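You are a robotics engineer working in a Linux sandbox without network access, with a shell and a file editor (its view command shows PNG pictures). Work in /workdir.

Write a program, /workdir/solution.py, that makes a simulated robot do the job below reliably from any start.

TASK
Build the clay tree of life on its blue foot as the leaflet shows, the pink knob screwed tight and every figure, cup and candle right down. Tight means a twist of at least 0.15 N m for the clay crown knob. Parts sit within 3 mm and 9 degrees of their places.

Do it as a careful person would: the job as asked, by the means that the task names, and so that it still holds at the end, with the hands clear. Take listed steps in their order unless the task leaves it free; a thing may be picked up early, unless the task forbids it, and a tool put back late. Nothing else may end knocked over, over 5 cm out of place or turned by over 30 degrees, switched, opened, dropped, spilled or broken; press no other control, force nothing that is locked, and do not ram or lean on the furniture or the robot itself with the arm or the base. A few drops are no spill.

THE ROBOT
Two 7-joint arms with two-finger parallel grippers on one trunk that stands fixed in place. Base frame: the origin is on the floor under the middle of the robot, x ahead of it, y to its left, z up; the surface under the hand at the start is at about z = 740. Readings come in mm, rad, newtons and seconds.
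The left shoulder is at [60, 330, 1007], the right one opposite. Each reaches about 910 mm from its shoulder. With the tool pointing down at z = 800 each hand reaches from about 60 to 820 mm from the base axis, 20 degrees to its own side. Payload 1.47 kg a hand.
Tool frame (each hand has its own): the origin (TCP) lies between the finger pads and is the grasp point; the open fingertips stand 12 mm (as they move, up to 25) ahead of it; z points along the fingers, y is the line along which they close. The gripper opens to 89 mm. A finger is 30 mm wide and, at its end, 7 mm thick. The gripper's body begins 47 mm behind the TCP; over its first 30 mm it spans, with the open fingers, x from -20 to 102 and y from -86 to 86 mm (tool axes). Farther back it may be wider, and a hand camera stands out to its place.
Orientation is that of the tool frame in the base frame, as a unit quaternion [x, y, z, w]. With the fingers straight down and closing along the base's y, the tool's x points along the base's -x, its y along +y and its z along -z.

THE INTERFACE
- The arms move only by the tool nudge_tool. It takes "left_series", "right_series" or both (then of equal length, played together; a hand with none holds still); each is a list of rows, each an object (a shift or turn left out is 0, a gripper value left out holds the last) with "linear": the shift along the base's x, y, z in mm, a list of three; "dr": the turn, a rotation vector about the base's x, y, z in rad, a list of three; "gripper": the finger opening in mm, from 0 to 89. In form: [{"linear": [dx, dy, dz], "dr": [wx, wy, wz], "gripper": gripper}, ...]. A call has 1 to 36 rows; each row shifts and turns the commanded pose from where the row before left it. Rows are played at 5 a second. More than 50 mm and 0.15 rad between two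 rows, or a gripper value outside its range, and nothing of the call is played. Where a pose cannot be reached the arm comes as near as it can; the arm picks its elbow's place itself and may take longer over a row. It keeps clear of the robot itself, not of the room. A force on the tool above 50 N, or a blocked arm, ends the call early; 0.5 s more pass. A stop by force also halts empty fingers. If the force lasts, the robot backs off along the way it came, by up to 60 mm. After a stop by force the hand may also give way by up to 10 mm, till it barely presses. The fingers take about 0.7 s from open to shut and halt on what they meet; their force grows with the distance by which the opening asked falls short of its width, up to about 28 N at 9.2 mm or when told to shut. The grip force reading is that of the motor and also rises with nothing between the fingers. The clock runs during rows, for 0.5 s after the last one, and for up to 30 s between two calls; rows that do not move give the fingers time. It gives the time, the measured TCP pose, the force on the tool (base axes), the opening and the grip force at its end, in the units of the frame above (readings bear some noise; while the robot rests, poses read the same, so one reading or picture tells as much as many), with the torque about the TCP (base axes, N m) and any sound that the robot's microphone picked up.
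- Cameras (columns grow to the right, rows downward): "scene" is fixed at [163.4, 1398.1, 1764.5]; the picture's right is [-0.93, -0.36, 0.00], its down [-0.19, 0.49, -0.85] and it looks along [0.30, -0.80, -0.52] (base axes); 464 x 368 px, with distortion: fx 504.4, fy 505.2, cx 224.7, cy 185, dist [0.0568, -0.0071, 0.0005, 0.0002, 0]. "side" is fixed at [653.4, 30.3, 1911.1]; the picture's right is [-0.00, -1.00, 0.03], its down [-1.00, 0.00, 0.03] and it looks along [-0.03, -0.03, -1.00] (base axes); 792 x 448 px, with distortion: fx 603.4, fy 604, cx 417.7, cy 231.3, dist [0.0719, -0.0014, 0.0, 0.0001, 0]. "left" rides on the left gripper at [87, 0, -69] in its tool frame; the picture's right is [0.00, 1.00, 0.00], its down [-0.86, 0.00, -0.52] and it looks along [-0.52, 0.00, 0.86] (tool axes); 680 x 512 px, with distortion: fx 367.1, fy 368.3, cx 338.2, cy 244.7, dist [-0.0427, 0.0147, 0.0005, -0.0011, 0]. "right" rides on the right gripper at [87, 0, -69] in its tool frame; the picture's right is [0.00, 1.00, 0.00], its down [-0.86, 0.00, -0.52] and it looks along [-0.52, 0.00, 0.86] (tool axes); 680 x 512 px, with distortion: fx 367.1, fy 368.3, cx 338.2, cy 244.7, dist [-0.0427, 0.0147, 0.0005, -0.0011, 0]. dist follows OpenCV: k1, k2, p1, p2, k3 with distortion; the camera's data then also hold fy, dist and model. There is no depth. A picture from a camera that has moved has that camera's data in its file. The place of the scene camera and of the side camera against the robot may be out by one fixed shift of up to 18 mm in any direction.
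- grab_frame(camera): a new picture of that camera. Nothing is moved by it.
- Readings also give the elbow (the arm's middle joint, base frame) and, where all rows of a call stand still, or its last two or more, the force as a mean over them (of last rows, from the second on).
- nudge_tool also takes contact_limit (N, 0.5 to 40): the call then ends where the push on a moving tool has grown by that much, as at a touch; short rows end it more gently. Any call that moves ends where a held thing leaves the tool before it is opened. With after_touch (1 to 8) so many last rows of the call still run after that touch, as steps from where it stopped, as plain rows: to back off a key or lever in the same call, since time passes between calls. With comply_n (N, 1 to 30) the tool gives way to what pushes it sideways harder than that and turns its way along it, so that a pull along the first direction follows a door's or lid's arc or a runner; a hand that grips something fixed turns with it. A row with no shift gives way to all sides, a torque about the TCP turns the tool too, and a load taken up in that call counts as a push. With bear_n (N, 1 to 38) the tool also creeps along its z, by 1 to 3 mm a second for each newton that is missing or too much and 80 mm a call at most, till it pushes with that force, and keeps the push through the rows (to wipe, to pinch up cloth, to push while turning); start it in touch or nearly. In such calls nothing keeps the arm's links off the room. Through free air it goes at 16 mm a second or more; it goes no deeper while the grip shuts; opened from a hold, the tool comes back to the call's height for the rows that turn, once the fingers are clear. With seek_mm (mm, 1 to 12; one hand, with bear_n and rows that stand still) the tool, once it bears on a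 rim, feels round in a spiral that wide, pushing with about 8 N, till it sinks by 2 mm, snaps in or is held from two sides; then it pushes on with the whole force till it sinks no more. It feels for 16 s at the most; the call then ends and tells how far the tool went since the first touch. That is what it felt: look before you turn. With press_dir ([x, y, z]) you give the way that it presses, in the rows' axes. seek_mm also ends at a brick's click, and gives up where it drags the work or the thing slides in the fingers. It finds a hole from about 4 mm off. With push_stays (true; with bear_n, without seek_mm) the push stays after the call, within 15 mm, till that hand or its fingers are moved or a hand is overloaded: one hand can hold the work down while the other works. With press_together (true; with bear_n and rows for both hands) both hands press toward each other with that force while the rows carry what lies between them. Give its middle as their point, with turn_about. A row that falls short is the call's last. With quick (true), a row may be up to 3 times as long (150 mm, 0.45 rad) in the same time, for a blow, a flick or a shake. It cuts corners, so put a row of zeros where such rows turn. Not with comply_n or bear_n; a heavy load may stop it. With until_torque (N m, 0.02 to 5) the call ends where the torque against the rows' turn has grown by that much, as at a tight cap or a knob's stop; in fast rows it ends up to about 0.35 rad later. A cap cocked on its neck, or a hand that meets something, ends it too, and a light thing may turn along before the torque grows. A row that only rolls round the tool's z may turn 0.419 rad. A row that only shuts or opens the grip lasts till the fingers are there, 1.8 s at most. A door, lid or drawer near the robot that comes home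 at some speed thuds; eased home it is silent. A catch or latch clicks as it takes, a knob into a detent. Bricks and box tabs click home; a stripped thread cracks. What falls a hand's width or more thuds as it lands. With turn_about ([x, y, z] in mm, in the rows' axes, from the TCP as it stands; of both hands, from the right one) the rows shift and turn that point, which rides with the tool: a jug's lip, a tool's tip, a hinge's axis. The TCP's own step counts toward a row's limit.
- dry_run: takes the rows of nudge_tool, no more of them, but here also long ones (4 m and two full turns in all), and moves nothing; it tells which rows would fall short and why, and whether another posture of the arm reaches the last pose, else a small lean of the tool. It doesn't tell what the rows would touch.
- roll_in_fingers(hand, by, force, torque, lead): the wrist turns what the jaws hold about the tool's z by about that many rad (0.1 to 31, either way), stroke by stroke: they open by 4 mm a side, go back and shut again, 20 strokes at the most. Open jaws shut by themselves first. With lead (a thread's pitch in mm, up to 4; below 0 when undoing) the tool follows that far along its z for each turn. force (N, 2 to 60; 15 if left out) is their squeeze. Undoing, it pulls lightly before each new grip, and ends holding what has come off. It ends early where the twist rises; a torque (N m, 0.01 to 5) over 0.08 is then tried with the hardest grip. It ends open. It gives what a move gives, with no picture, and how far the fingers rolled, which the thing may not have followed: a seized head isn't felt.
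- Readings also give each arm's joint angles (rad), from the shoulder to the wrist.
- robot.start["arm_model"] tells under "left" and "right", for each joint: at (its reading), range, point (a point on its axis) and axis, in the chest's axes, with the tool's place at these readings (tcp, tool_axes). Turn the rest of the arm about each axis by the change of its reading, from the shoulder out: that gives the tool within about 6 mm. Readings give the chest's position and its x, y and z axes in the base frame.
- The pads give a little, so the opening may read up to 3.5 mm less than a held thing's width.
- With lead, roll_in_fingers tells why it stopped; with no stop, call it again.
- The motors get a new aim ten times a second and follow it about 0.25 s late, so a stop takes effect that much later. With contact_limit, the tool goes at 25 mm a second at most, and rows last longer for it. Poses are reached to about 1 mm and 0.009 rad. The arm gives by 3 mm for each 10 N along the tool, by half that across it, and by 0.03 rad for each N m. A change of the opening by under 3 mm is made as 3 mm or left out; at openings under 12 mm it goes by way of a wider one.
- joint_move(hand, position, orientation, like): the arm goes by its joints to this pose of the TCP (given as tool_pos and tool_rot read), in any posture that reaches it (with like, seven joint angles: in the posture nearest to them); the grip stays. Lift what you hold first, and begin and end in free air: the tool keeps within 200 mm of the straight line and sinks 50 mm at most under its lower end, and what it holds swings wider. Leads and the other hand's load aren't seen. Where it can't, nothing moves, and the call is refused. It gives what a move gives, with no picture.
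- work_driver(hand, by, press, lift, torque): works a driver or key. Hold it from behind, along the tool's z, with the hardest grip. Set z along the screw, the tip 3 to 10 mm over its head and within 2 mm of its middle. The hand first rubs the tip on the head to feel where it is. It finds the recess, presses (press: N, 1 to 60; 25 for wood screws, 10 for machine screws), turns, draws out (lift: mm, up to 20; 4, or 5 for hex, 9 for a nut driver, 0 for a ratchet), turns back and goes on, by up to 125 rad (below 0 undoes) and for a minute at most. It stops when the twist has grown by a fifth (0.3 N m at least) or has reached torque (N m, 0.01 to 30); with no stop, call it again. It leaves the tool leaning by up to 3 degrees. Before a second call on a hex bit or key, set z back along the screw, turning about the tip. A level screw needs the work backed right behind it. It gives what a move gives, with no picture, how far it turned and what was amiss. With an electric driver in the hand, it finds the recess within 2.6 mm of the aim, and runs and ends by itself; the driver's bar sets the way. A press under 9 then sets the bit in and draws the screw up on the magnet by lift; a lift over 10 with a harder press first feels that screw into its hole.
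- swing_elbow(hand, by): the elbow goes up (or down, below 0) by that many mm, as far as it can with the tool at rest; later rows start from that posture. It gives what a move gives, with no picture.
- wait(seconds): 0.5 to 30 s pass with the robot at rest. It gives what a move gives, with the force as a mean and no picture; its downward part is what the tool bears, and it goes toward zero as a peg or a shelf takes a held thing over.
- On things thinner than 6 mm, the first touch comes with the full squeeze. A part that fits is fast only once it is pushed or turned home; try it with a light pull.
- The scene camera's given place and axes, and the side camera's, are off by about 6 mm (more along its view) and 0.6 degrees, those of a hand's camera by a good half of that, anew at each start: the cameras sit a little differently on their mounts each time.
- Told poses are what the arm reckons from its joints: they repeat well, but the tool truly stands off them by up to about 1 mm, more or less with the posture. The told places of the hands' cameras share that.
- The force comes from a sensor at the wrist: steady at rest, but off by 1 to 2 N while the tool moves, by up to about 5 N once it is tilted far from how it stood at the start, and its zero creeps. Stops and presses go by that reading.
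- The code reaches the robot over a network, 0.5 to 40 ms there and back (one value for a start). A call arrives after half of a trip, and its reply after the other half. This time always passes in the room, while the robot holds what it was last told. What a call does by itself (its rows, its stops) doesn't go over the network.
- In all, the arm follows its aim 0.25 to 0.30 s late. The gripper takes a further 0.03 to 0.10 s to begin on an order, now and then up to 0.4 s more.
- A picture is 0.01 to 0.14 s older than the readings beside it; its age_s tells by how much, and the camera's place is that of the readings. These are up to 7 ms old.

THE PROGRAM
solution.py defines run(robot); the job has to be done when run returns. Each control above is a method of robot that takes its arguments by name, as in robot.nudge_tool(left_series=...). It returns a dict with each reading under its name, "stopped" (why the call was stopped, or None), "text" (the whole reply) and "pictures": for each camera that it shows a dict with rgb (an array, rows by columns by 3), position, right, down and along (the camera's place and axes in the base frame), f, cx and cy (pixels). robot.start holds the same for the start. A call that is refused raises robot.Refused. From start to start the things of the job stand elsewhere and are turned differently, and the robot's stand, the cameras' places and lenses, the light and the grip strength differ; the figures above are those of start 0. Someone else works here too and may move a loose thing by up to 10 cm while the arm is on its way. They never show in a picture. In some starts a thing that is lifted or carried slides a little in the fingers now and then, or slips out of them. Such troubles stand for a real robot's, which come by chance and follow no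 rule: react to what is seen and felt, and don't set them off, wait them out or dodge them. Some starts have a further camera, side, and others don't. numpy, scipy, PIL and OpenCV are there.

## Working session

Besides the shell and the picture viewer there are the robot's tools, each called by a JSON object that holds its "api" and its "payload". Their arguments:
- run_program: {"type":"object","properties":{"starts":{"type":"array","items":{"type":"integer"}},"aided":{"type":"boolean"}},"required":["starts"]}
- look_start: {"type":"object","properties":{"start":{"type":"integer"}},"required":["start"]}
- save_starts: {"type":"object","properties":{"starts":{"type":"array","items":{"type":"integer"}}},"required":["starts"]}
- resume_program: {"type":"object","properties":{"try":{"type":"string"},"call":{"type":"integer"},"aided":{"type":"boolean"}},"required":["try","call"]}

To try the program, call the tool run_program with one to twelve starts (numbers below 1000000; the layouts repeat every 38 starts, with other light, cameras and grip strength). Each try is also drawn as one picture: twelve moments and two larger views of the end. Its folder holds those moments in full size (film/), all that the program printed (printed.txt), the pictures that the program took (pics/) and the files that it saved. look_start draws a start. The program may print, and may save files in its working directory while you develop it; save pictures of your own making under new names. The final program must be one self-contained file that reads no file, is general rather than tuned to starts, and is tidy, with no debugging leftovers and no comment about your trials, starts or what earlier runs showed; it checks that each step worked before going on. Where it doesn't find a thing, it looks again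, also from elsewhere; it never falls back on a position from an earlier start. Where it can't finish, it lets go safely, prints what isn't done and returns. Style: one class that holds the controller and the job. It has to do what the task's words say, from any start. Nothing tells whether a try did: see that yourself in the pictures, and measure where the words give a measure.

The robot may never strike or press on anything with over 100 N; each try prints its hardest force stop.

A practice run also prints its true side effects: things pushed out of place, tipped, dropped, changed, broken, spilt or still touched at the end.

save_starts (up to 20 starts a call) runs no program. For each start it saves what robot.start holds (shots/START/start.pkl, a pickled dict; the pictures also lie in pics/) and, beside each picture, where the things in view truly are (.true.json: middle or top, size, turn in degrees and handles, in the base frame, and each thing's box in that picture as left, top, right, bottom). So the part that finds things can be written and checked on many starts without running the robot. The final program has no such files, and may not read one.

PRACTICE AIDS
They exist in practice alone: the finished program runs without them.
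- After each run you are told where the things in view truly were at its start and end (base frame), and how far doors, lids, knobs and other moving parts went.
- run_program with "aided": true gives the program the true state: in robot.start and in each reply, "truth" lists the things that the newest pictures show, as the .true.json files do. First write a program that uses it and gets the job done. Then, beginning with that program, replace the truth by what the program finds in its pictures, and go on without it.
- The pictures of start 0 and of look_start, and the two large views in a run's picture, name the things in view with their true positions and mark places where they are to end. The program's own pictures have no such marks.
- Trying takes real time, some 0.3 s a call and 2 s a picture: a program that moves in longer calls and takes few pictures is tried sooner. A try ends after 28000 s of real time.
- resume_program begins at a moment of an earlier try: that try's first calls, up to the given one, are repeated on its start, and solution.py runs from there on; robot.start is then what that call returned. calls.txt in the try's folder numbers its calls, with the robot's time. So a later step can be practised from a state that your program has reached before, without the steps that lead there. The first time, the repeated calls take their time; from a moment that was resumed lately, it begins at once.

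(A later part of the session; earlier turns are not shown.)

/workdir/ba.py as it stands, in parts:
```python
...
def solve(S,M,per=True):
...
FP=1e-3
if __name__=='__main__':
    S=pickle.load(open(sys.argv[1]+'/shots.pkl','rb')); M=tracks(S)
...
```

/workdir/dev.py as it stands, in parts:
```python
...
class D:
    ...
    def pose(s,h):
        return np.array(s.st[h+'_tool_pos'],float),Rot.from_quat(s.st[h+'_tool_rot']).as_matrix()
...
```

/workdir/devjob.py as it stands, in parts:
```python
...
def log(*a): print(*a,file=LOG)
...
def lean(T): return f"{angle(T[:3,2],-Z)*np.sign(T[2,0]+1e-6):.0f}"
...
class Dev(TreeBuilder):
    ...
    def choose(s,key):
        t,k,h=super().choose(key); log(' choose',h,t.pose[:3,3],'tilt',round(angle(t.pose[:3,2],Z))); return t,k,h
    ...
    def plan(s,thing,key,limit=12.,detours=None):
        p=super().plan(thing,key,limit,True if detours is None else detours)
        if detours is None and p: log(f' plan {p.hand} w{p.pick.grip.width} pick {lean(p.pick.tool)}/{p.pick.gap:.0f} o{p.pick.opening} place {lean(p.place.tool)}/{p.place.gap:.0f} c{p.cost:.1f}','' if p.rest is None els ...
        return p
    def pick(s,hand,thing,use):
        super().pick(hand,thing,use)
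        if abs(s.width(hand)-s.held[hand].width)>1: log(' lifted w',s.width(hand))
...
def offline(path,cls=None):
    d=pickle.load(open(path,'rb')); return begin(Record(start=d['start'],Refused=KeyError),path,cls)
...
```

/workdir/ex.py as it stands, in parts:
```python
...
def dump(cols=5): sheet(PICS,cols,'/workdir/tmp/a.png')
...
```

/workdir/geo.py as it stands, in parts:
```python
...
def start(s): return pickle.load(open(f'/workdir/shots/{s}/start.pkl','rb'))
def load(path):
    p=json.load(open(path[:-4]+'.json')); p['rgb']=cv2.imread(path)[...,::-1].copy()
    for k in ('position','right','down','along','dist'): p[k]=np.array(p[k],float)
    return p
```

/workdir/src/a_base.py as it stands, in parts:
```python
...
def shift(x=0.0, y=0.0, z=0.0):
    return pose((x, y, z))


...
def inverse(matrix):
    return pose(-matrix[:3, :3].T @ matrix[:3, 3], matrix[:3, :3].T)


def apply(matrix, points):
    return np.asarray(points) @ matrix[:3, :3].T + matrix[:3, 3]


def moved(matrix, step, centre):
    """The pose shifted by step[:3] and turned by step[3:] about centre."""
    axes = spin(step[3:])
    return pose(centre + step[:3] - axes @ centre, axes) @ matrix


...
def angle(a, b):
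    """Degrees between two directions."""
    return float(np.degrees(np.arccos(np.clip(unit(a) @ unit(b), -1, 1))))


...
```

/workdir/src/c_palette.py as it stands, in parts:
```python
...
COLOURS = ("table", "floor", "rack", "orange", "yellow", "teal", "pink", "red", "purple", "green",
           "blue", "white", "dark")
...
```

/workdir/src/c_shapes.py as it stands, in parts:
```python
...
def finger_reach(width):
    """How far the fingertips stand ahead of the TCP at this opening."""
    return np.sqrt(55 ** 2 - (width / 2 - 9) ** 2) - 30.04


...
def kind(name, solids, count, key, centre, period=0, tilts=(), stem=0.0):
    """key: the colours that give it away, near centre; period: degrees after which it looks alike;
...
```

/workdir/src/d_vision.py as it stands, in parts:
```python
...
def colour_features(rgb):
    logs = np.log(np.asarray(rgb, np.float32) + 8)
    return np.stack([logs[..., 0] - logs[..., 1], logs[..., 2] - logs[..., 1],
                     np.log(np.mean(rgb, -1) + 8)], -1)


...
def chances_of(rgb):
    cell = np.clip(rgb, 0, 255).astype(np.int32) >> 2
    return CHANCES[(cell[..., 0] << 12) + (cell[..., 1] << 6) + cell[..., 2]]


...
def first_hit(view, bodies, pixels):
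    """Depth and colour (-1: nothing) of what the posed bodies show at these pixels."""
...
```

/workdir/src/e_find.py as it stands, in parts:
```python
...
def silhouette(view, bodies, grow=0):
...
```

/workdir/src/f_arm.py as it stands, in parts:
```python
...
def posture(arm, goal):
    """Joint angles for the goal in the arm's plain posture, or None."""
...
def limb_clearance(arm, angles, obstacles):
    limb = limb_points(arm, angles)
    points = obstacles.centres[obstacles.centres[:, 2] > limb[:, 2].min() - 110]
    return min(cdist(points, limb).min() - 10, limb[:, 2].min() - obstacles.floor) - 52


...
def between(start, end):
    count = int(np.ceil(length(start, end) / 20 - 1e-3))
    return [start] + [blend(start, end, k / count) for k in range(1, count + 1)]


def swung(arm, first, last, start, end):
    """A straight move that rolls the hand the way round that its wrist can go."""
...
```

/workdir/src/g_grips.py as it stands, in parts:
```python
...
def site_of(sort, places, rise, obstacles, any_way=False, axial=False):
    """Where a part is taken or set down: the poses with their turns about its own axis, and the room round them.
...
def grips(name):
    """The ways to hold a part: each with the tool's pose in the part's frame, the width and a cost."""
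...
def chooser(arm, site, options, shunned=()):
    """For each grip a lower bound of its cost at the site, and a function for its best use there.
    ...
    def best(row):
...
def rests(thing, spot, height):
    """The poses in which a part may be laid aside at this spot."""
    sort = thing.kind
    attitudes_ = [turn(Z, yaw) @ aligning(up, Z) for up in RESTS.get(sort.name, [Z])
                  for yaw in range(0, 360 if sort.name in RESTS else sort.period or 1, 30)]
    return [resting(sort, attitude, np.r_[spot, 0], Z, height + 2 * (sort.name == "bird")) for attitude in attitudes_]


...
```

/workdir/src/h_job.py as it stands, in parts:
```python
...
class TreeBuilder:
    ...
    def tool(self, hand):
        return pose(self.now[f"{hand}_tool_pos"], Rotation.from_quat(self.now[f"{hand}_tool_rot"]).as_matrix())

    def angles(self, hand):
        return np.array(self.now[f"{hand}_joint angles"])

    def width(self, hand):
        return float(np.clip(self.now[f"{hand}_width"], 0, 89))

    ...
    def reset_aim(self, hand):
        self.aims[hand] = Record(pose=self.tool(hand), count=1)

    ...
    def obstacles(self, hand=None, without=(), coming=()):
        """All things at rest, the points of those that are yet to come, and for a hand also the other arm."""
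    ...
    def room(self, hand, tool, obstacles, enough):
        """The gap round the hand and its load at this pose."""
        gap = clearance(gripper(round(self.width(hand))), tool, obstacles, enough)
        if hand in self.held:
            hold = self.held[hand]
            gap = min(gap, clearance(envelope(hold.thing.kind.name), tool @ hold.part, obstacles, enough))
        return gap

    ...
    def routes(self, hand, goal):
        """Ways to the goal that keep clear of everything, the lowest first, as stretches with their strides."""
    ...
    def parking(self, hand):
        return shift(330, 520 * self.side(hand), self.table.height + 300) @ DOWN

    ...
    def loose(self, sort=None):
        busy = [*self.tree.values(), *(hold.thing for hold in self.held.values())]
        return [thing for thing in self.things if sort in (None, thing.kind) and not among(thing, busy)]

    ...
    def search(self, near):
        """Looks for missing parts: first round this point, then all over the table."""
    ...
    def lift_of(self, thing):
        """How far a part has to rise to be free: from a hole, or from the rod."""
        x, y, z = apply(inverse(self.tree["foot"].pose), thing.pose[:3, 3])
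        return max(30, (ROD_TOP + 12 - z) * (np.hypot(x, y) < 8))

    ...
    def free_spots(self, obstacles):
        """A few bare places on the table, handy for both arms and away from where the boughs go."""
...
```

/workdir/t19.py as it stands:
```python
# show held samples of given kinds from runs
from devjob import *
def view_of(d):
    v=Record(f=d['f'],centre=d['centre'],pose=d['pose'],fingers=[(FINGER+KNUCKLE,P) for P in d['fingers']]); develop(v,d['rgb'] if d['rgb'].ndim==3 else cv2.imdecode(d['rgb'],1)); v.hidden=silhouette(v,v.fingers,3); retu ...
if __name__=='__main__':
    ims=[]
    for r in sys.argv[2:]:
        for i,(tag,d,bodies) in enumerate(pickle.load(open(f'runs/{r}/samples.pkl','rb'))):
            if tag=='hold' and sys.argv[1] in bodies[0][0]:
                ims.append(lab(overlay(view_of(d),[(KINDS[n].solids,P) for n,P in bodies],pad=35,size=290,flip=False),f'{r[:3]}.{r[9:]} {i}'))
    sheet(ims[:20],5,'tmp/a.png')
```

View /workdir/tmp/a.png

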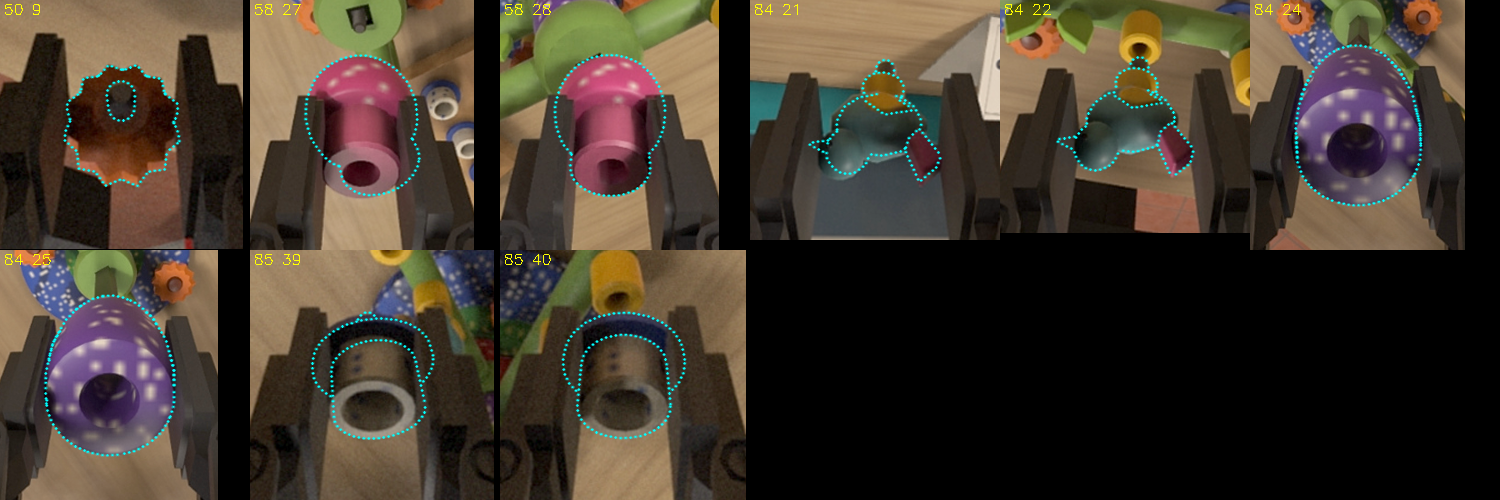

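```bash
cd /workdir && grep -h "lower left" runs/023*/log.txt | grep -v "==\|track\|seated\|PRINT" | awk '{print $3}' | sort -n | tr '\n' ' '; echo; grep -h "  hold n" runs/023*/log.txt | awk '{print $2,$NF}' | sort | uniq -c;  p(){ awk "/call $2 /{f=1} f{print; n++} n>=$3{exit}" runs/023_start$1/log.txt | cut -c1-200; echo; }; p 50 71 14; p 84 306 16; p 84 609 8; p 52 840 12; p 50 1130 40
```

```text
-7.8 -7.6 -7.5 -7.4 -4.4 -3.6 -3.4 -3.3 -3.3 -3.2 -3.1 -3.0 -2.9 -2.9 -2.8 -2.8 -2.8 -2.8 -2.7 -2.7 -2.5 -2.5 -2.2 -2.2 -2.2 -2.2 -2.1 -2.1 -2.1 -2.0 -1.7 -1.6 -1.4 -1.3 -1.2 -1.2 -1.2 -1.2 -1.0 -1.0 -0.9 -0.8 -0.7 -0.7 -0.7 -0.6 -0.6 -0.6 -0.6 -0.6 -0.6 -0.6 -0.5 -0.5 -0.5 -0.5 -0.5 -0.5 -0.5 -0.4 -0.4 -0.4 -0.4 -0.4 -0.3 -0.3 -0.3 -0.3 -0.3 -0.3 -0.3 -0.2 -0.2 -0.2 -0.2 -0.2 -0.2 -0.2 -0.2 -0.2 -0.1 -0.1 -0.1 -0.0 -0.0 -0.0 0.0 0.0 0.0 0.0 0.0 0.0 0.1 0.1 0.1 0.1 0.1 0.1 0.2 0.2 0.2 0.2 0.2 0.2 0.3 0.3 0.3 0.3 0.3 0.3 0.4 0.5 0.5 0.5 0.5 0.5 0.5 0.6 0.6 0.7 0.7 0.7 0.7 0.8 0.8 0.8 0.8 0.8 0.9 0.9 0.9 1.0 1.0 1.0 1.2 1.2 1.3 1.4 1.4 1.7 5.4 5.5 5.6 5.6 5.8 13.3 14.4 22.6 
     45 n1 False
    245 n1 True
      7 n2 False
     15 n2 True
== m221 call 71 t116 cpu41 wall134 far right marigold
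 choose left [732.9 257.2 752.4] tilt 0
 examine d [-1.7  0.5  0.5] rot1 e0.61 c0.75 n2
 plan left w33 pick 10/10 o45 place 10/3 c2.6 
  shut to 31.7 F [-0.2 -0.1  0.1]
  hold n1 d [ 0.1 -0.2  0.1] r [-0.4  1.4  0.1] e0.56 c-0.02 True
  track foot d [-1.4 -0.7  0. ] r [-0.   0.  -0.5] e0.76 c0.34 a10053
  hold n1 d [-0.1 -0.  -0.1] r [-0.4 -2.6 -0.1] e0.70 c0.02 True
PRINT far right marigold: the marigold can't be set down as it is held
  hold n1 d [0.1 0.2 0.1] r [0.1 0.3 0. ] e0.76 c0.09 True
  lower left -0.5 off [ 0.2 -0.3] 5:[ 0.  -0.1 -0.7] 0:[ 0.2  0.  -0.6] -0:[-1.   0.4  2.4] -0:[-1.6  0.5  4. ]
== m221 call 111 t176 cpu55 wall206 far right marigold
 choose left [731.4 257.5 752.4] tilt 0
 examine d [0.2 0.5 0.4] rot0 e0.54 c0.68 n2

== m237 call 306 t416 cpu59 wall374 left bird
 choose left [464.9  43.1 747.6] tilt 80
 examine d [-0.5 -1.5 -0.2] rot2 e0.75 c0.59 n2
 plan left w40 pick 62/7 o52 place -20/10 c5.7 
  shut to 35.5 F [ 1.2 -0.3  2.3]
PRINT left bird: joint_move was refused: it found no way there; nothing moved
  hold n1 d [-0.2  2.6 -0.2] r [ 3.  -1.6  0.3] e0.82 c0.72 False
   [333] dry: left hand would fall short: row 1, 2 (row 1: the arm would meet the robot's body; short by 8.0 mm and 0.017 rad; another posture of the arm reaches the last pose)
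   [334] dry: left hand would fall short: row 3, 4 (row 3: the arm would meet the robot's body; short by 12.0 mm and 0.0 rad; another posture of the arm reaches the last pose)
   [335] dry: left hand would fall short: row 6, 7 (row 6: the arm would meet the robot's body; short by 15.0 mm and 0.0 rad; another posture of the arm reaches the last pose)
   [336] dry: left hand would fall short: row 10, 11 (row 10: the arm would meet the robot's body; short by 16.0 mm and 0.0 rad; another posture of the arm reaches the last pose)
  LET DOWN [450.  54.] 0
   [343] STOP nudge_tool: stopped in row 14 (left hand): the force on the tool changed by as much as was asked; the commanded pose now lies on the row's line, as far along as the tool got
== m237 call 345 t470 cpu65 wall420 left bird
 choose left [486.2  44.8 746.6] tilt 79
 examine d [0.8 0.1 0.4] rot2 e0.87 c0.82 n2

== m238 call 609 t855 cpu118 wall910 knob
 choose right [ 551.5 -337.2  739.5] tilt 0
   [612] joint_move 
 examine d [-0.4  0.3  0.3] rot0 e0.85 c0.75 n2
 plan right w35 pick -0/4 o42 place -0/2 c5.6 
  shut to 34.0 F [ 0.4  0.1 -0.2]
   [630] joint_move 
PRINT knob: no free way for the right hand

== m236 call 840 t1384 cpu150 wall1849 sun
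 choose left [558.1  -7.4 749.7] tilt 94
 examine d [ 0.1 -1.3  0.6] rot0 e0.61 c0.65 n2
 plan left w57 pick -43/5 o64 place 50/7 c3.9 
  shut to 58.0 F [0.3 2.  0.1]
PRINT sun: joint_move was refused: it found no way there; nothing moved
  hold n1 d [0.5 0.1 0.4] r [ 0.3 -0.4 -0.2] e0.51 c0.21 True
  lower left -0.6 off [ 0.6 -0.4] -0:[-0.2  0.   1.2] -1:[-0.5  0.1  4. ]
== m236 call 871 t1428 cpu154 wall1876 sun
 choose left [558.8  -9.1 749.5] tilt 93
 examine d [-0.8  1.4  0.8] rot1 e0.86 c0.71 n2
 plan left w57 pick 43/5 o64 place -50/7 c4.6 

== m249 call 1130 t1752 cpu192 wall2213 inspect
  track foot d [2.3 4.9 0. ] r [ 0.  -0.  -0.5] e0.57 c0.36 a8766
 seated far left marigold d [-0.9 -0.8  5.4] rot0.8 e0.69 c0.45 a595 NOT OK
 seated far right marigold d [-0.2 -0.3  4.3] rot0.2 e0.55 c-0.00 a565 NOT OK
 seated near left marigold d [ 0.4 -0.7 -2. ] rot0.3 e0.66 c0.33 a757 
 seated near right marigold d [-0.2 -0.4 -0.4] rot1.5 e0.92 c0.80 a393 
 seated left bird d [-0.1  0.3 -0.5] rot0.6 e0.72 c0.53 a519 
 seated right bird d [-0.4 -0.7  0.5] rot0.5 e0.65 c0.58 a652 
 seated upper left cup d [-0.5 -0.5  1. ] rot0.9 e0.82 c0.51 a746 
 seated upper right cup d [ 0.2 -0.2  0.1] rot0.5 e0.73 c0.55 a600 
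 seated lower left cup d [ 0.1 -0.4  3.9] rot0.4 e0.85 c0.33 a250 NOT OK
 seated lower right cup d [ 0.5 -2.7  1.9] rot0.1 e0.69 c0.41 a733 
 seated sun d [-1.  -0.7  0.5] rot0.3 e0.72 c0.68 a625 
 seated upper left candle d [0.8 1.8 0.5] rot0.2 e0.94 c0.80 a532 
 seated upper right candle d [ 0.6 -0.4  0.4] rot0.5 e0.92 c0.67 a442 
 seated lower right candle d [ 0.1  2.3 -0.7] rot0.3 e0.67 c0.70 a620 
  track foot d [-2.1 -0.5 -0. ] r [-0.  -0.   0.7] e0.73 c0.41 a8649
 seated near left marigold d [ 0.1 -0.1 -0.7] rot0.7 e0.97 c0.80 a406 
 seated near right marigold d [-0.1  0.3 -1.3] rot0.7 e0.79 c0.31 a704 
 seated left bird d [ 0.4  0.6 -0.3] rot0.5 e0.81 c0.65 a610 
 seated right bird d [ 0.4 -0.3 -0.2] rot1.3 e0.77 c0.54 a516 
 seated upper left cup d [0.1 0.3 0.3] rot0.6 e0.88 c0.41 a619 
 seated upper right cup d [ 0.6 -0.   0.3] rot0.7 e0.95 c0.70 a739 
 seated lower right cup d [ 1.5 -2.7  1.6] rot0.1 e0.78 c0.24 a259 NOT OK
 seated sun d [-0.2 -0.1  0.4] rot0.4 e0.82 c0.49 a549 
 seated upper left candle d [0.5 0.6 0.5] rot0.1 e0.95 c0.82 a413 
 seated upper right candle d [ 0.3 -0.3  1. ] rot0.5 e0.97 c0.85 a544 
== m249 call 1147 t1785 cpu197 wall2230 far left marigold
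 choose left [641.4 -11.  781.7] tilt 0
  forget marigold [641.7 -88.6 780.7]
PRINT far left marigold: something near the marigold has been moved
   [1159] joint_move 
   [1168] joint_move 
 SEARCH [641.7 -88.6 794.7] {'marigold': 1}
  found marigold [1043.2 -637.5  764.3] tilt 180 e0.75
== m264 call 1197 t1878 cpu212 wall2280 far left marigold
 choose left [638.1 -13.1 779.5] tilt 7
 examine d [ 1.5 -0.6 -0.6] rot0 e0.69 c0.17 n2
 plan left w33 pick -26/2 o40 place 41/10 c5.4 REST [461.8 -26.8 748.7] t61
   [1210] joint_move 
```

```bash
cd /workdir && cat > t28.py <<'E'
from devjob import *
import devjob
def put(b,hand,tool,width=89,angles=None):
    q=posture(b.arms[hand],tool) if angles is None else angles
    b.now={**b.now,f'{hand}_tool_pos':tool[:3,3],f'{hand}_tool_rot':Rotation.from_matrix(tool[:3,:3]).as_quat(),f'{hand}_joint angles':q,f'{hand}_width':width}; b.reset_aim(hand); return q
def lifted(b,t,p):
    for h in HANDS: put(b,h,b.parking(h))
    q=put(b,p.hand,shift(z=b.lift_of(t))@p.pick.tool,p.pick.grip.width)
    b.held[p.hand]=Record(thing=t,part=inverse(p.pick.grip.tool)); return q
if __name__=='__main__':
  for run,n,key,hand in (('023_start84',306,'left bird','left'),('023_start84',609,'knob','right'),('023_start52',840,'sun','left')):
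    b=offline(f'runs/{run}/state{n}.pkl')
    for h in HANDS: put(b,h,b.parking(h))
    t,_,h=b.choose(key); p=b.plan(t,key); q=lifted(b,t,p); goal=shift(z=SEATS[key].entry+45)@p.place.tool; arm=b.arms[p.hand]
    q2=posture(arm,goal); print(run,key,p.hand,lean(p.pick.tool),lean(p.place.tool),q.round(2).tolist(),q2.round(2).tolist(),'routes',len(list(itertools.islice(b.routes(p.hand,goal),4))))
    print('  limits',arm.low.round(2).tolist(),arm.high.round(2).tolist(), 'goal',goal[:3,3])
    ob=b.obstacles(p.hand); start=b.aims[p.hand].pose
    for rise in (0,70,160):
        top=max(start[2,3],goal[2,3])+rise; ab=[shift(z=top-e[2,3])@e for e in (start,goal)]
        path=between(start,ab[0])+swung(arm,q,q2,*ab)+between(ab[1],goal); a=q; msg='ok'
        for i,T in enumerate(path):
            a2=solve(arm,T,a)
            if a2 is None: msg=f'IK fails at {i}/{len(path)} q={a.round(2).tolist()}'; break
            a=a2
            if limb_clearance(arm,a,ob)<10: msg=f'limb at {i}/{len(path)}'; break
        print('  rise',rise,msg,'room',round(min(b.room(p.hand,T,ob,22) for T in path[3:]),1))
E
python3 t28.py; p(){ awk "/call $2 /{f=1} f{print; n++} n>=$3{exit}" runs/023_start$1/log.txt | cut -c1-160; echo; }; p 84 609 60 | grep -v "hold\|shut\|choose"
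```

```text
 choose left [464.9  43.1 747.6] tilt 80
 plan left w40 pick 60/7 o52 place -20/10 c5.6 
023_start84 left bird left 60 -20 [0.91, 0.73, -0.45, 2.71, -0.3, -1.36, 0.21] [0.25, 0.72, -0.0, 1.08, -0.0, 1.69, -0.01] routes 4
  limits [-2.97, -1.94, -2.97, 0.03, -2.97, -1.58, -2.97] [2.97, 1.98, 2.97, 3.08, 2.97, 3.03, 2.97] goal [612.9 191.2 933.3]
  rise 0 IK fails at 33/43 q=[0.28, 0.89, -0.08, 0.84, -2.93, -1.43, 2.95] room 22
  rise 70 IK fails at 35/51 q=[0.28, 0.75, -0.05, 0.86, -2.92, -1.47, 2.94] room 22
  rise 160 IK fails at 47/59 q=[0.27, 0.66, -0.05, 0.71, 0.08, 2.01, -0.05] room 22
 choose right [ 551.5 -337.2  739.5] tilt 0
 plan right w35 pick 0/10 o47 place -0/5 c5.7 
== m238 call 609 t855 cpu118 wall910 knob
   [612] joint_move 
 examine d [-0.4  0.3  0.3] rot0 e0.85 c0.75 n2
 plan right w35 pick -0/4 o42 place -0/2 c5.6 
   [630] joint_move 
PRINT knob: no free way for the right hand
  lower left -0.2 off [-0.1 -0.2] -0:[-0.1  0.2  1.5] -0:[-1.8  0.2  6.4]
== m238 call 642 t902 cpu120 wall969 knob
 examine d [-0.3  0.1 -0.1] rot0 e0.89 c0.83 n2
 plan right w35 pick -0/9 o47 place -0/5 c5.7 
   [662] joint_move 
PRINT knob: no free way for the right hand
  lower left -0.2 off [0.5 0.2] -0:[-0.2  0.1  0.8] -0:[-2.7 -0.3  5.9]
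== m238 call 674 t948 cpu121 wall1027 knob
 examine d [0.4 0.4 0.2] rot0 e0.82 c0.76 n2
 plan right w35 pick 0/9 o47 place -0/5 c5.7 
   [693] joint_move 
PRINT knob: no free way for the right hand
  lower left 0.0 off [-0.2  0.2] 0:[-0.5  0.1  2.2] 0:[-3.3 -0.7  6.6]
== m238 call 705 t994 cpu123 wall1087 knob
 examine d [ 0.5 -0.1 -0.1] rot0 e0.81 c0.76 n2
 plan right w35 pick 0/9 o47 place -0/4 c5.7 
   [724] joint_move 
PRINT knob: no free way for the right hand
  lower left -0.6 off [ 0.2 -0.4] -1:[-2.3 -0.1  4.6]
== m238 call 736 t1032 cpu124 wall1141 knob
 examine d [ 1.2 -0.4  0.7] rot0 e0.84 c0.79 n2
 plan right w35 pick -0/9 o47 place -0/4 c5.7 
   [755] joint_move 
PRINT knob: no free way for the right hand
  lower left -0.4 off [-0.2 -0.3] -0:[-0.9 -0.1  2.7]
== m238 call 766 t1072 cpu125 wall1194 knob
 examine d [ 0.6 -0.5  0.4] rot0 e0.88 c0.87 n2
 plan right w35 pick 0/10 o47 place -0/4 c5.7 
   [785] joint_move 
PRINT knob: no free way for the right hand
  lower left -0.4 off [-0.2 -1.2] 1:[ 0.  -0.1 -0.6] -0:[-0.3 -0.7  1.3] -0:[-2.8 -1.3  6.8]
== m238 call 797 t1120 cpu127 wall1257 knob
   [800] joint_move 
 examine d [-0.7 -0.8  0.4] rot0 e0.79 c0.76 n2
 plan right w35 pick -0/10 o47 place -0/4 c5.7 
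Traceback (most recent call last):
  File "/workdir/t28.py", line 15, in <module>
    q2=posture(arm,goal); print(run,key,p.hand,lean(p.pick.tool),lean(p.place.tool),q.round(2).tolist(),q2.round(2).tolist(),'routes',len(list(itertools.islice(b.routes(p.hand,goal),4))))
                                                                                                        ^^^^^^^^
AttributeError: 'NoneType' object has no attribute 'round'
```

```bash
cd /workdir && cat > t29.py <<'E'
from t28 import *
b=offline('runs/023_start76/state619.pkl')
for h in HANDS: put(b,h,b.parking(h))
t=b.loose(KINDS['knob'])[0]; now=b.obstacles(without=[t]); G=grips('knob'); print(len(G),t.pose.round(2))
c=chooser(b.arms['right'],site_of(t.kind,[t.pose],30,now),G); U=[c.best(i) for i in range(len(G))]
ax=lambda g:round(angle(g.tool[:3,2],-Z))
print('pick',sorted({(g.width,ax(g)) for g,u in zip(G,U) if u}))
sp=b.free_spots(now); print(sp)
r=rests(t,sp[0],b.table.height)[0]; c=chooser(b.arms['right'],site_of(t.kind,[r],30,now),G); U=[c.best(i) for i in range(len(G))]
print('stand',sorted({(g.width,ax(g)) for g,u in zip(G,U) if u}))
E
python3 t29.py
```

```text
811 [[  -0.2    0.6    0.8  500.4]
 [   0.2    0.8   -0.5 -556.6]
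 [  -0.9    0.    -0.3  760. ]
 [   0.     0.     0.     1. ]]
pick [(22, 100), (35, 60), (35, 70), (35, 80), (35, 90), (35, 100), (35, 110), (35, 120), (35, 130), (35, 140), (35, 150)]
[array([466., -50.]), array([530.,  14.]), array([466.,  78.])]
stand [(22, 0), (22, 10), (22, 20), (22, 30), (22, 40), (22, 50), (22, 60), (22, 70), (35, 0), (35, 10), (35, 20), (35, 30), (35, 40), (35, 50), (35, 60)]
```

```bash
cd /workdir && cat > t30.py <<'E'
# test set of held parts: (run, index, kind, sample, tool, expected pose in the tool, upright)
from t19 import *
import re
def tool_of(d):
    a,b=d['fingers']; w=np.linalg.norm(a[:3,3]-b[:3,3]); return a@shift(0,-w/2,-finger_reach(w)),w
def held_set(*runs):
  out=[]
  for r in runs:
   for d in sorted(glob.glob(f'runs/{r}*')):
    if not os.path.exists(f'{d}/samples.pkl'): continue
    S=[s for s in pickle.load(open(f'{d}/samples.pkl','rb')) if s[0]=='hold']; i=0; E=None; seen=None; up=True
    for l in open(f'{d}/log.txt'):
        if l.startswith(' choose'): up=l.split()[-1]=='0'
        if l.startswith('  shut'): E=None
        if not l.startswith('  hold'): continue
        _,s,B=S[i]; i+=1; n,P=B[0]; k=KINDS[n]
        if ' n1 ' not in l: continue
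        T,w=tool_of(s)
        if E is None:
            dd=np.array(re.search(r'd \[(.*?)\]',l).group(1).split(),float); rr=np.radians(np.array(re.search(r'r \[(.*?)\]',l).group(1).split(),float))
            Q=inverse(T)@P; E=moved(Q,np.r_[-dd,-rr],apply(Q,k.centre))
        if seen is not None and np.allclose(seen,T): continue
        seen=T; out.append(Record(name=f'{d[14:]}.{i-1}',kind=k,s=s,tool=T,E=E,up=up and (T@E)[2,2]>.99))
  return out
if __name__=='__main__':
    H=held_set('023'); rng=np.random.default_rng(0); D={}
    for h in H:
        if not h.up or h.kind.name not in('long candle','short candle','cup','marigold','knob'): continue
        v=view_of(h.s); B=[(h.kind.solids,h.tool@h.E)]
        m=silhouette(v,B)&~silhouette(v,v.fingers,7); r,c=np.nonzero(m); j=rng.permutation(len(r))[:1500]; r,c=r[j],c[j]; px=np.c_[c,r].astype(float)
        if not len(px): continue
        c0=first_hit(v,B,px)[1]; ok=c0>=0
        for o in ((7,0),(-7,0),(0,7),(0,-7)): ok&=first_hit(v,B,px+o)[1]==c0
        cell=v.cell[r,c]; rgb=np.c_[cell>>12,(cell>>6)&63,cell&63]*4+1.5
        for kk in np.unique(c0[ok]): D.setdefault((COLOURS[kk],'held '+h.kind.name),[]).append(rgb[ok&(c0==kk)])
        m=cv2.erode(np.uint8(silhouette(v,[(FINGER,P) for _,P in v.fingers])),np.ones((9,9)))>0; m&=~silhouette(v,B,8); r,c=np.nonzero(m); j=rng.permutation(len(r))[:300]; cell=v.cell[r[j],c[j]]
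        D.setdefault(('dark','held finger'),[]).append(np.c_[cell>>12,(cell>>6)&63,cell&63]*4+1.5)
    D={k:np.concatenate(v) for k,v in D.items()}
    for k,v in sorted(D.items()):
        if len(v)<300: continue
        f=colour_features(v); dk=f[:,2]<3.7; ch=chances_of(v[dk]).mean(0); o=np.argsort(-ch)[:3]
        print(k,len(v),'dark share %.2f'%dk.mean(),np.percentile(f[dk],[16,50,84],0).T.round(2).tolist(),' '.join(f'{COLOURS[j]}:{ch[j]:.2f}' for j in o))
    pickle.dump(D,open('tmp/pix3.pkl','wb'))
E
python3 t30.py 2>&1 | sed 's/np.float32//g' | cut -c1-260; grep '"dark"\|"yellow"' src/c_palette.py | tail -6
```

```text
('blue', 'held cup') 3624 dark share 0.40 [[-0.17, 0.0, 0.0], [0.21, 0.35, 0.56], [2.7, 2.86, 3.59]] blue:0.92 dark:0.06 teal:0.01
('dark', 'held finger') 40500 dark share 0.90 [[0.11, 0.17, 0.26], [-0.32, -0.17, -0.11], [3.0, 3.34, 3.55]] dark:0.88 blue:0.05 teal:0.04
('orange', 'held marigold') 48764 dark share 0.52 [[0.61, 0.76, 0.91], [-0.82, -0.52, -0.26], [3.0, 3.38, 3.62]] orange:0.54 red:0.20 dark:0.19
('pink', 'held knob') 21406 dark share 0.18 [[0.76, 0.96, 1.19], [0.0, 0.17, 0.35], [3.07, 3.38, 3.62]] pink:0.88 red:0.10 orange:0.01
('red', 'held short candle') 23247 dark share 0.54 [[0.96, 1.11, 1.22], [-0.38, -0.26, -0.17], [3.07, 3.43, 3.62]] red:0.93 pink:0.04 orange:0.01
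('white', 'held cup') 31549 dark share 0.24 [[0.13, 0.19, 0.27], [-0.38, -0.27, -0.21], [2.94, 3.38, 3.62]] dark:0.92 blue:0.03 teal:0.02
('yellow', 'held long candle') 24693 dark share 0.25 [[0.33, 0.39, 0.46], [-1.02, -0.91, -0.65], [3.13, 3.47, 3.66]] dark:0.59 yellow:0.39 orange:0.01
    ("yellow", 0.24, (0.316, -0.905, 4.749), (0.061, -0.048, 0.122, -0.134, -0.020, 0.174)),
    ("yellow", 0.46, (0.318, -1.235, 4.468), (0.043, -0.085, 0.254, -0.153, -0.136, 0.341)),
    ("yellow", 0.31, (0.394, -1.598, 4.300), (0.057, 0.061, 0.308, -0.191, -0.048, 0.249)),
    ("dark", 0.26, (0.357, -0.590, 3.356), (0.208, -0.098, 0.186, -0.063, 0.006, 0.236)),
    ("dark", 0.56, (0.191, -0.240, 3.682), (0.083, -0.058, 0.121, 0.058, -0.091, 0.261)),
    ("dark", 0.17, (0.140, -0.156, 4.204), (0.047, -0.019, 0.058, -0.111, 0.058, 0.199)),
```

```bash
cd /workdir; ls; wc -l src/*.py; cat src/a_base.py src/b_solids.py
```

```text
L
S
__pycache__
ba.py
both.sh
build.py
dev.py
devjob.py
ed.py
ex.py
geo.py
kin.py
lib.py
pics
runs
shapefit.py
sheet.py
shots
solution.py
src
start0
t1.py
t10.py
t11.py
t12.py
t13.py
t14.py
t15.py
t16.py
t17.py
t18.py
t19.py
t2.py
t20.py
t21.py
t22.py
t23.py
t24.py
t25.py
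t26.py
t27.py
t28.py
t29.py
t3.py
t30.py
t4.py
t5.py
t6.py
t7.py
t8.py
t9.py
tmp
truth.py
    86 src/a_base.py
    56 src/b_solids.py
    46 src/c_palette.py
   169 src/c_shapes.py
   159 src/d_vision.py
   403 src/e_find.py
   197 src/f_arm.py
   268 src/g_grips.py
   822 src/h_job.py
  2206 total
import collections
import contextlib
import functools
import itertools
from types import SimpleNamespace as Record

import cv2
import numpy as np
from scipy.spatial import ConvexHull, cKDTree
from scipy.spatial.distance import cdist
from scipy.spatial.transform import Rotation

HANDS = ("left", "right")
X, Y, Z = np.eye(3)


# ---------------------------------------------------------------- poses (4 x 4, mm)

def pose(position=(0, 0, 0), axes=None):
    matrix = np.eye(4)
    matrix[:3, 3] = position
    if axes is not None:
        matrix[:3, :3] = axes
    return matrix


def shift(x=0.0, y=0.0, z=0.0):
    return pose((x, y, z))


def spin(vector):
    return cv2.Rodrigues(np.asarray(vector, float))[0]


def turn(axis, degrees):
    return pose(axes=spin(np.radians(degrees) * unit(axis)))


def unit(vector):
    return np.asarray(vector, float) / (np.linalg.norm(vector) + 1e-12)


def inverse(matrix):
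    return pose(-matrix[:3, :3].T @ matrix[:3, 3], matrix[:3, :3].T)


def apply(matrix, points):
    return np.asarray(points) @ matrix[:3, :3].T + matrix[:3, 3]


def moved(matrix, step, centre):
    """The pose shifted by step[:3] and turned by step[3:] about centre."""
    axes = spin(step[3:])
    return pose(centre + step[:3] - axes @ centre, axes) @ matrix


def rotation_between(start, end):
    return Rotation.from_matrix(end[:3, :3] @ start[:3, :3].T).as_rotvec()


def distance(a, b):
    return float(np.linalg.norm(a[:3, 3] - b[:3, 3]))


def angle(a, b):
    """Degrees between two directions."""
    return float(np.degrees(np.arccos(np.clip(unit(a) @ unit(b), -1, 1))))


def heading(vector):
    return float(np.degrees(np.arctan2(vector[1], vector[0])))


def wrap(degrees, period=360):
    return (degrees + period / 2) % period - period / 2


def aligning(source, target):
    """The smallest rotation that takes one direction into another."""
    return turn(np.cross(source, target) + 1e-9 * X, angle(source, target))


def blend(start, end, share):
    return pose(start[:3, 3] + share * (end[:3, 3] - start[:3, 3]),
                spin(share * rotation_between(start, end)) @ start[:3, :3])


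# ---------------------------------------------------------------- convex solids

def solid(colour, points, at=None):
    """The convex hull of the points, with its face planes."""
    points = np.asarray(points, float)
    if at is not None:
        points = apply(at, points)
    hull = ConvexHull(points)
    planes = hull.equations[np.unique(hull.equations.round(3), axis=0, return_index=True)[1]]
    points = points[hull.vertices]
    centre = (points.min(0) + points.max(0)) / 2
    return Record(colour=COLOURS.index(colour), points=points, normals=planes[:, :3],
                  offsets=planes[:, 3], centre=centre,
                  radius=np.linalg.norm(points - centre, axis=1).max())


def lathe(profile, sides=24):
    """Points of a turned shape with this (radius, height) profile."""
    around = (np.arange(sides) + 0.5) * 2 * np.pi / sides
    grow = 1.5 / (0.5 + np.cos(np.pi / sides))
    return [(grow * r * np.cos(a), grow * r * np.sin(a), z) for r, z in profile for a in around]


def egg(radii, rings=7, sides=14):
    rise = np.linspace(-1.4, 1.4, rings)
    return np.array(lathe(zip(np.cos(rise), np.sin(rise)), sides)) * radii * 1.015


def slab(outline, near, far):
    """Points of an (x, z) outline drawn out along y."""
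    return [(x, y, z) for x, z in outline for y in (near, far)]


def box(xs, ys, zs):
    return list(itertools.product(xs, ys, zs))


def cast(solids, origin, directions):
    """For rays from one origin: how far they get, and the index of the solid hit (or -1)."""
    depth = np.full(len(directions), np.inf)
    index = np.full(len(directions), -1)
    for number, piece in enumerate(solids):
        offset = piece.centre - origin
        near = np.flatnonzero(offset @ offset - (directions @ offset) ** 2 < piece.radius ** 2)
        if not len(near):
            continue
        slope = directions[near] @ piece.normals.T
        reach = -(piece.normals @ origin + piece.offsets) / np.where(slope == 0, 1e-12, slope)
        enter = np.where(slope < 0, reach, -np.inf).max(1)
        leave = np.where(slope >= 0, reach, np.inf).min(1)
        hit = (enter < leave) & (enter > 0) & (enter < depth[near])
        depth[near[hit]] = enter[hit]
        index[near[hit]] = number
    return depth, index
```

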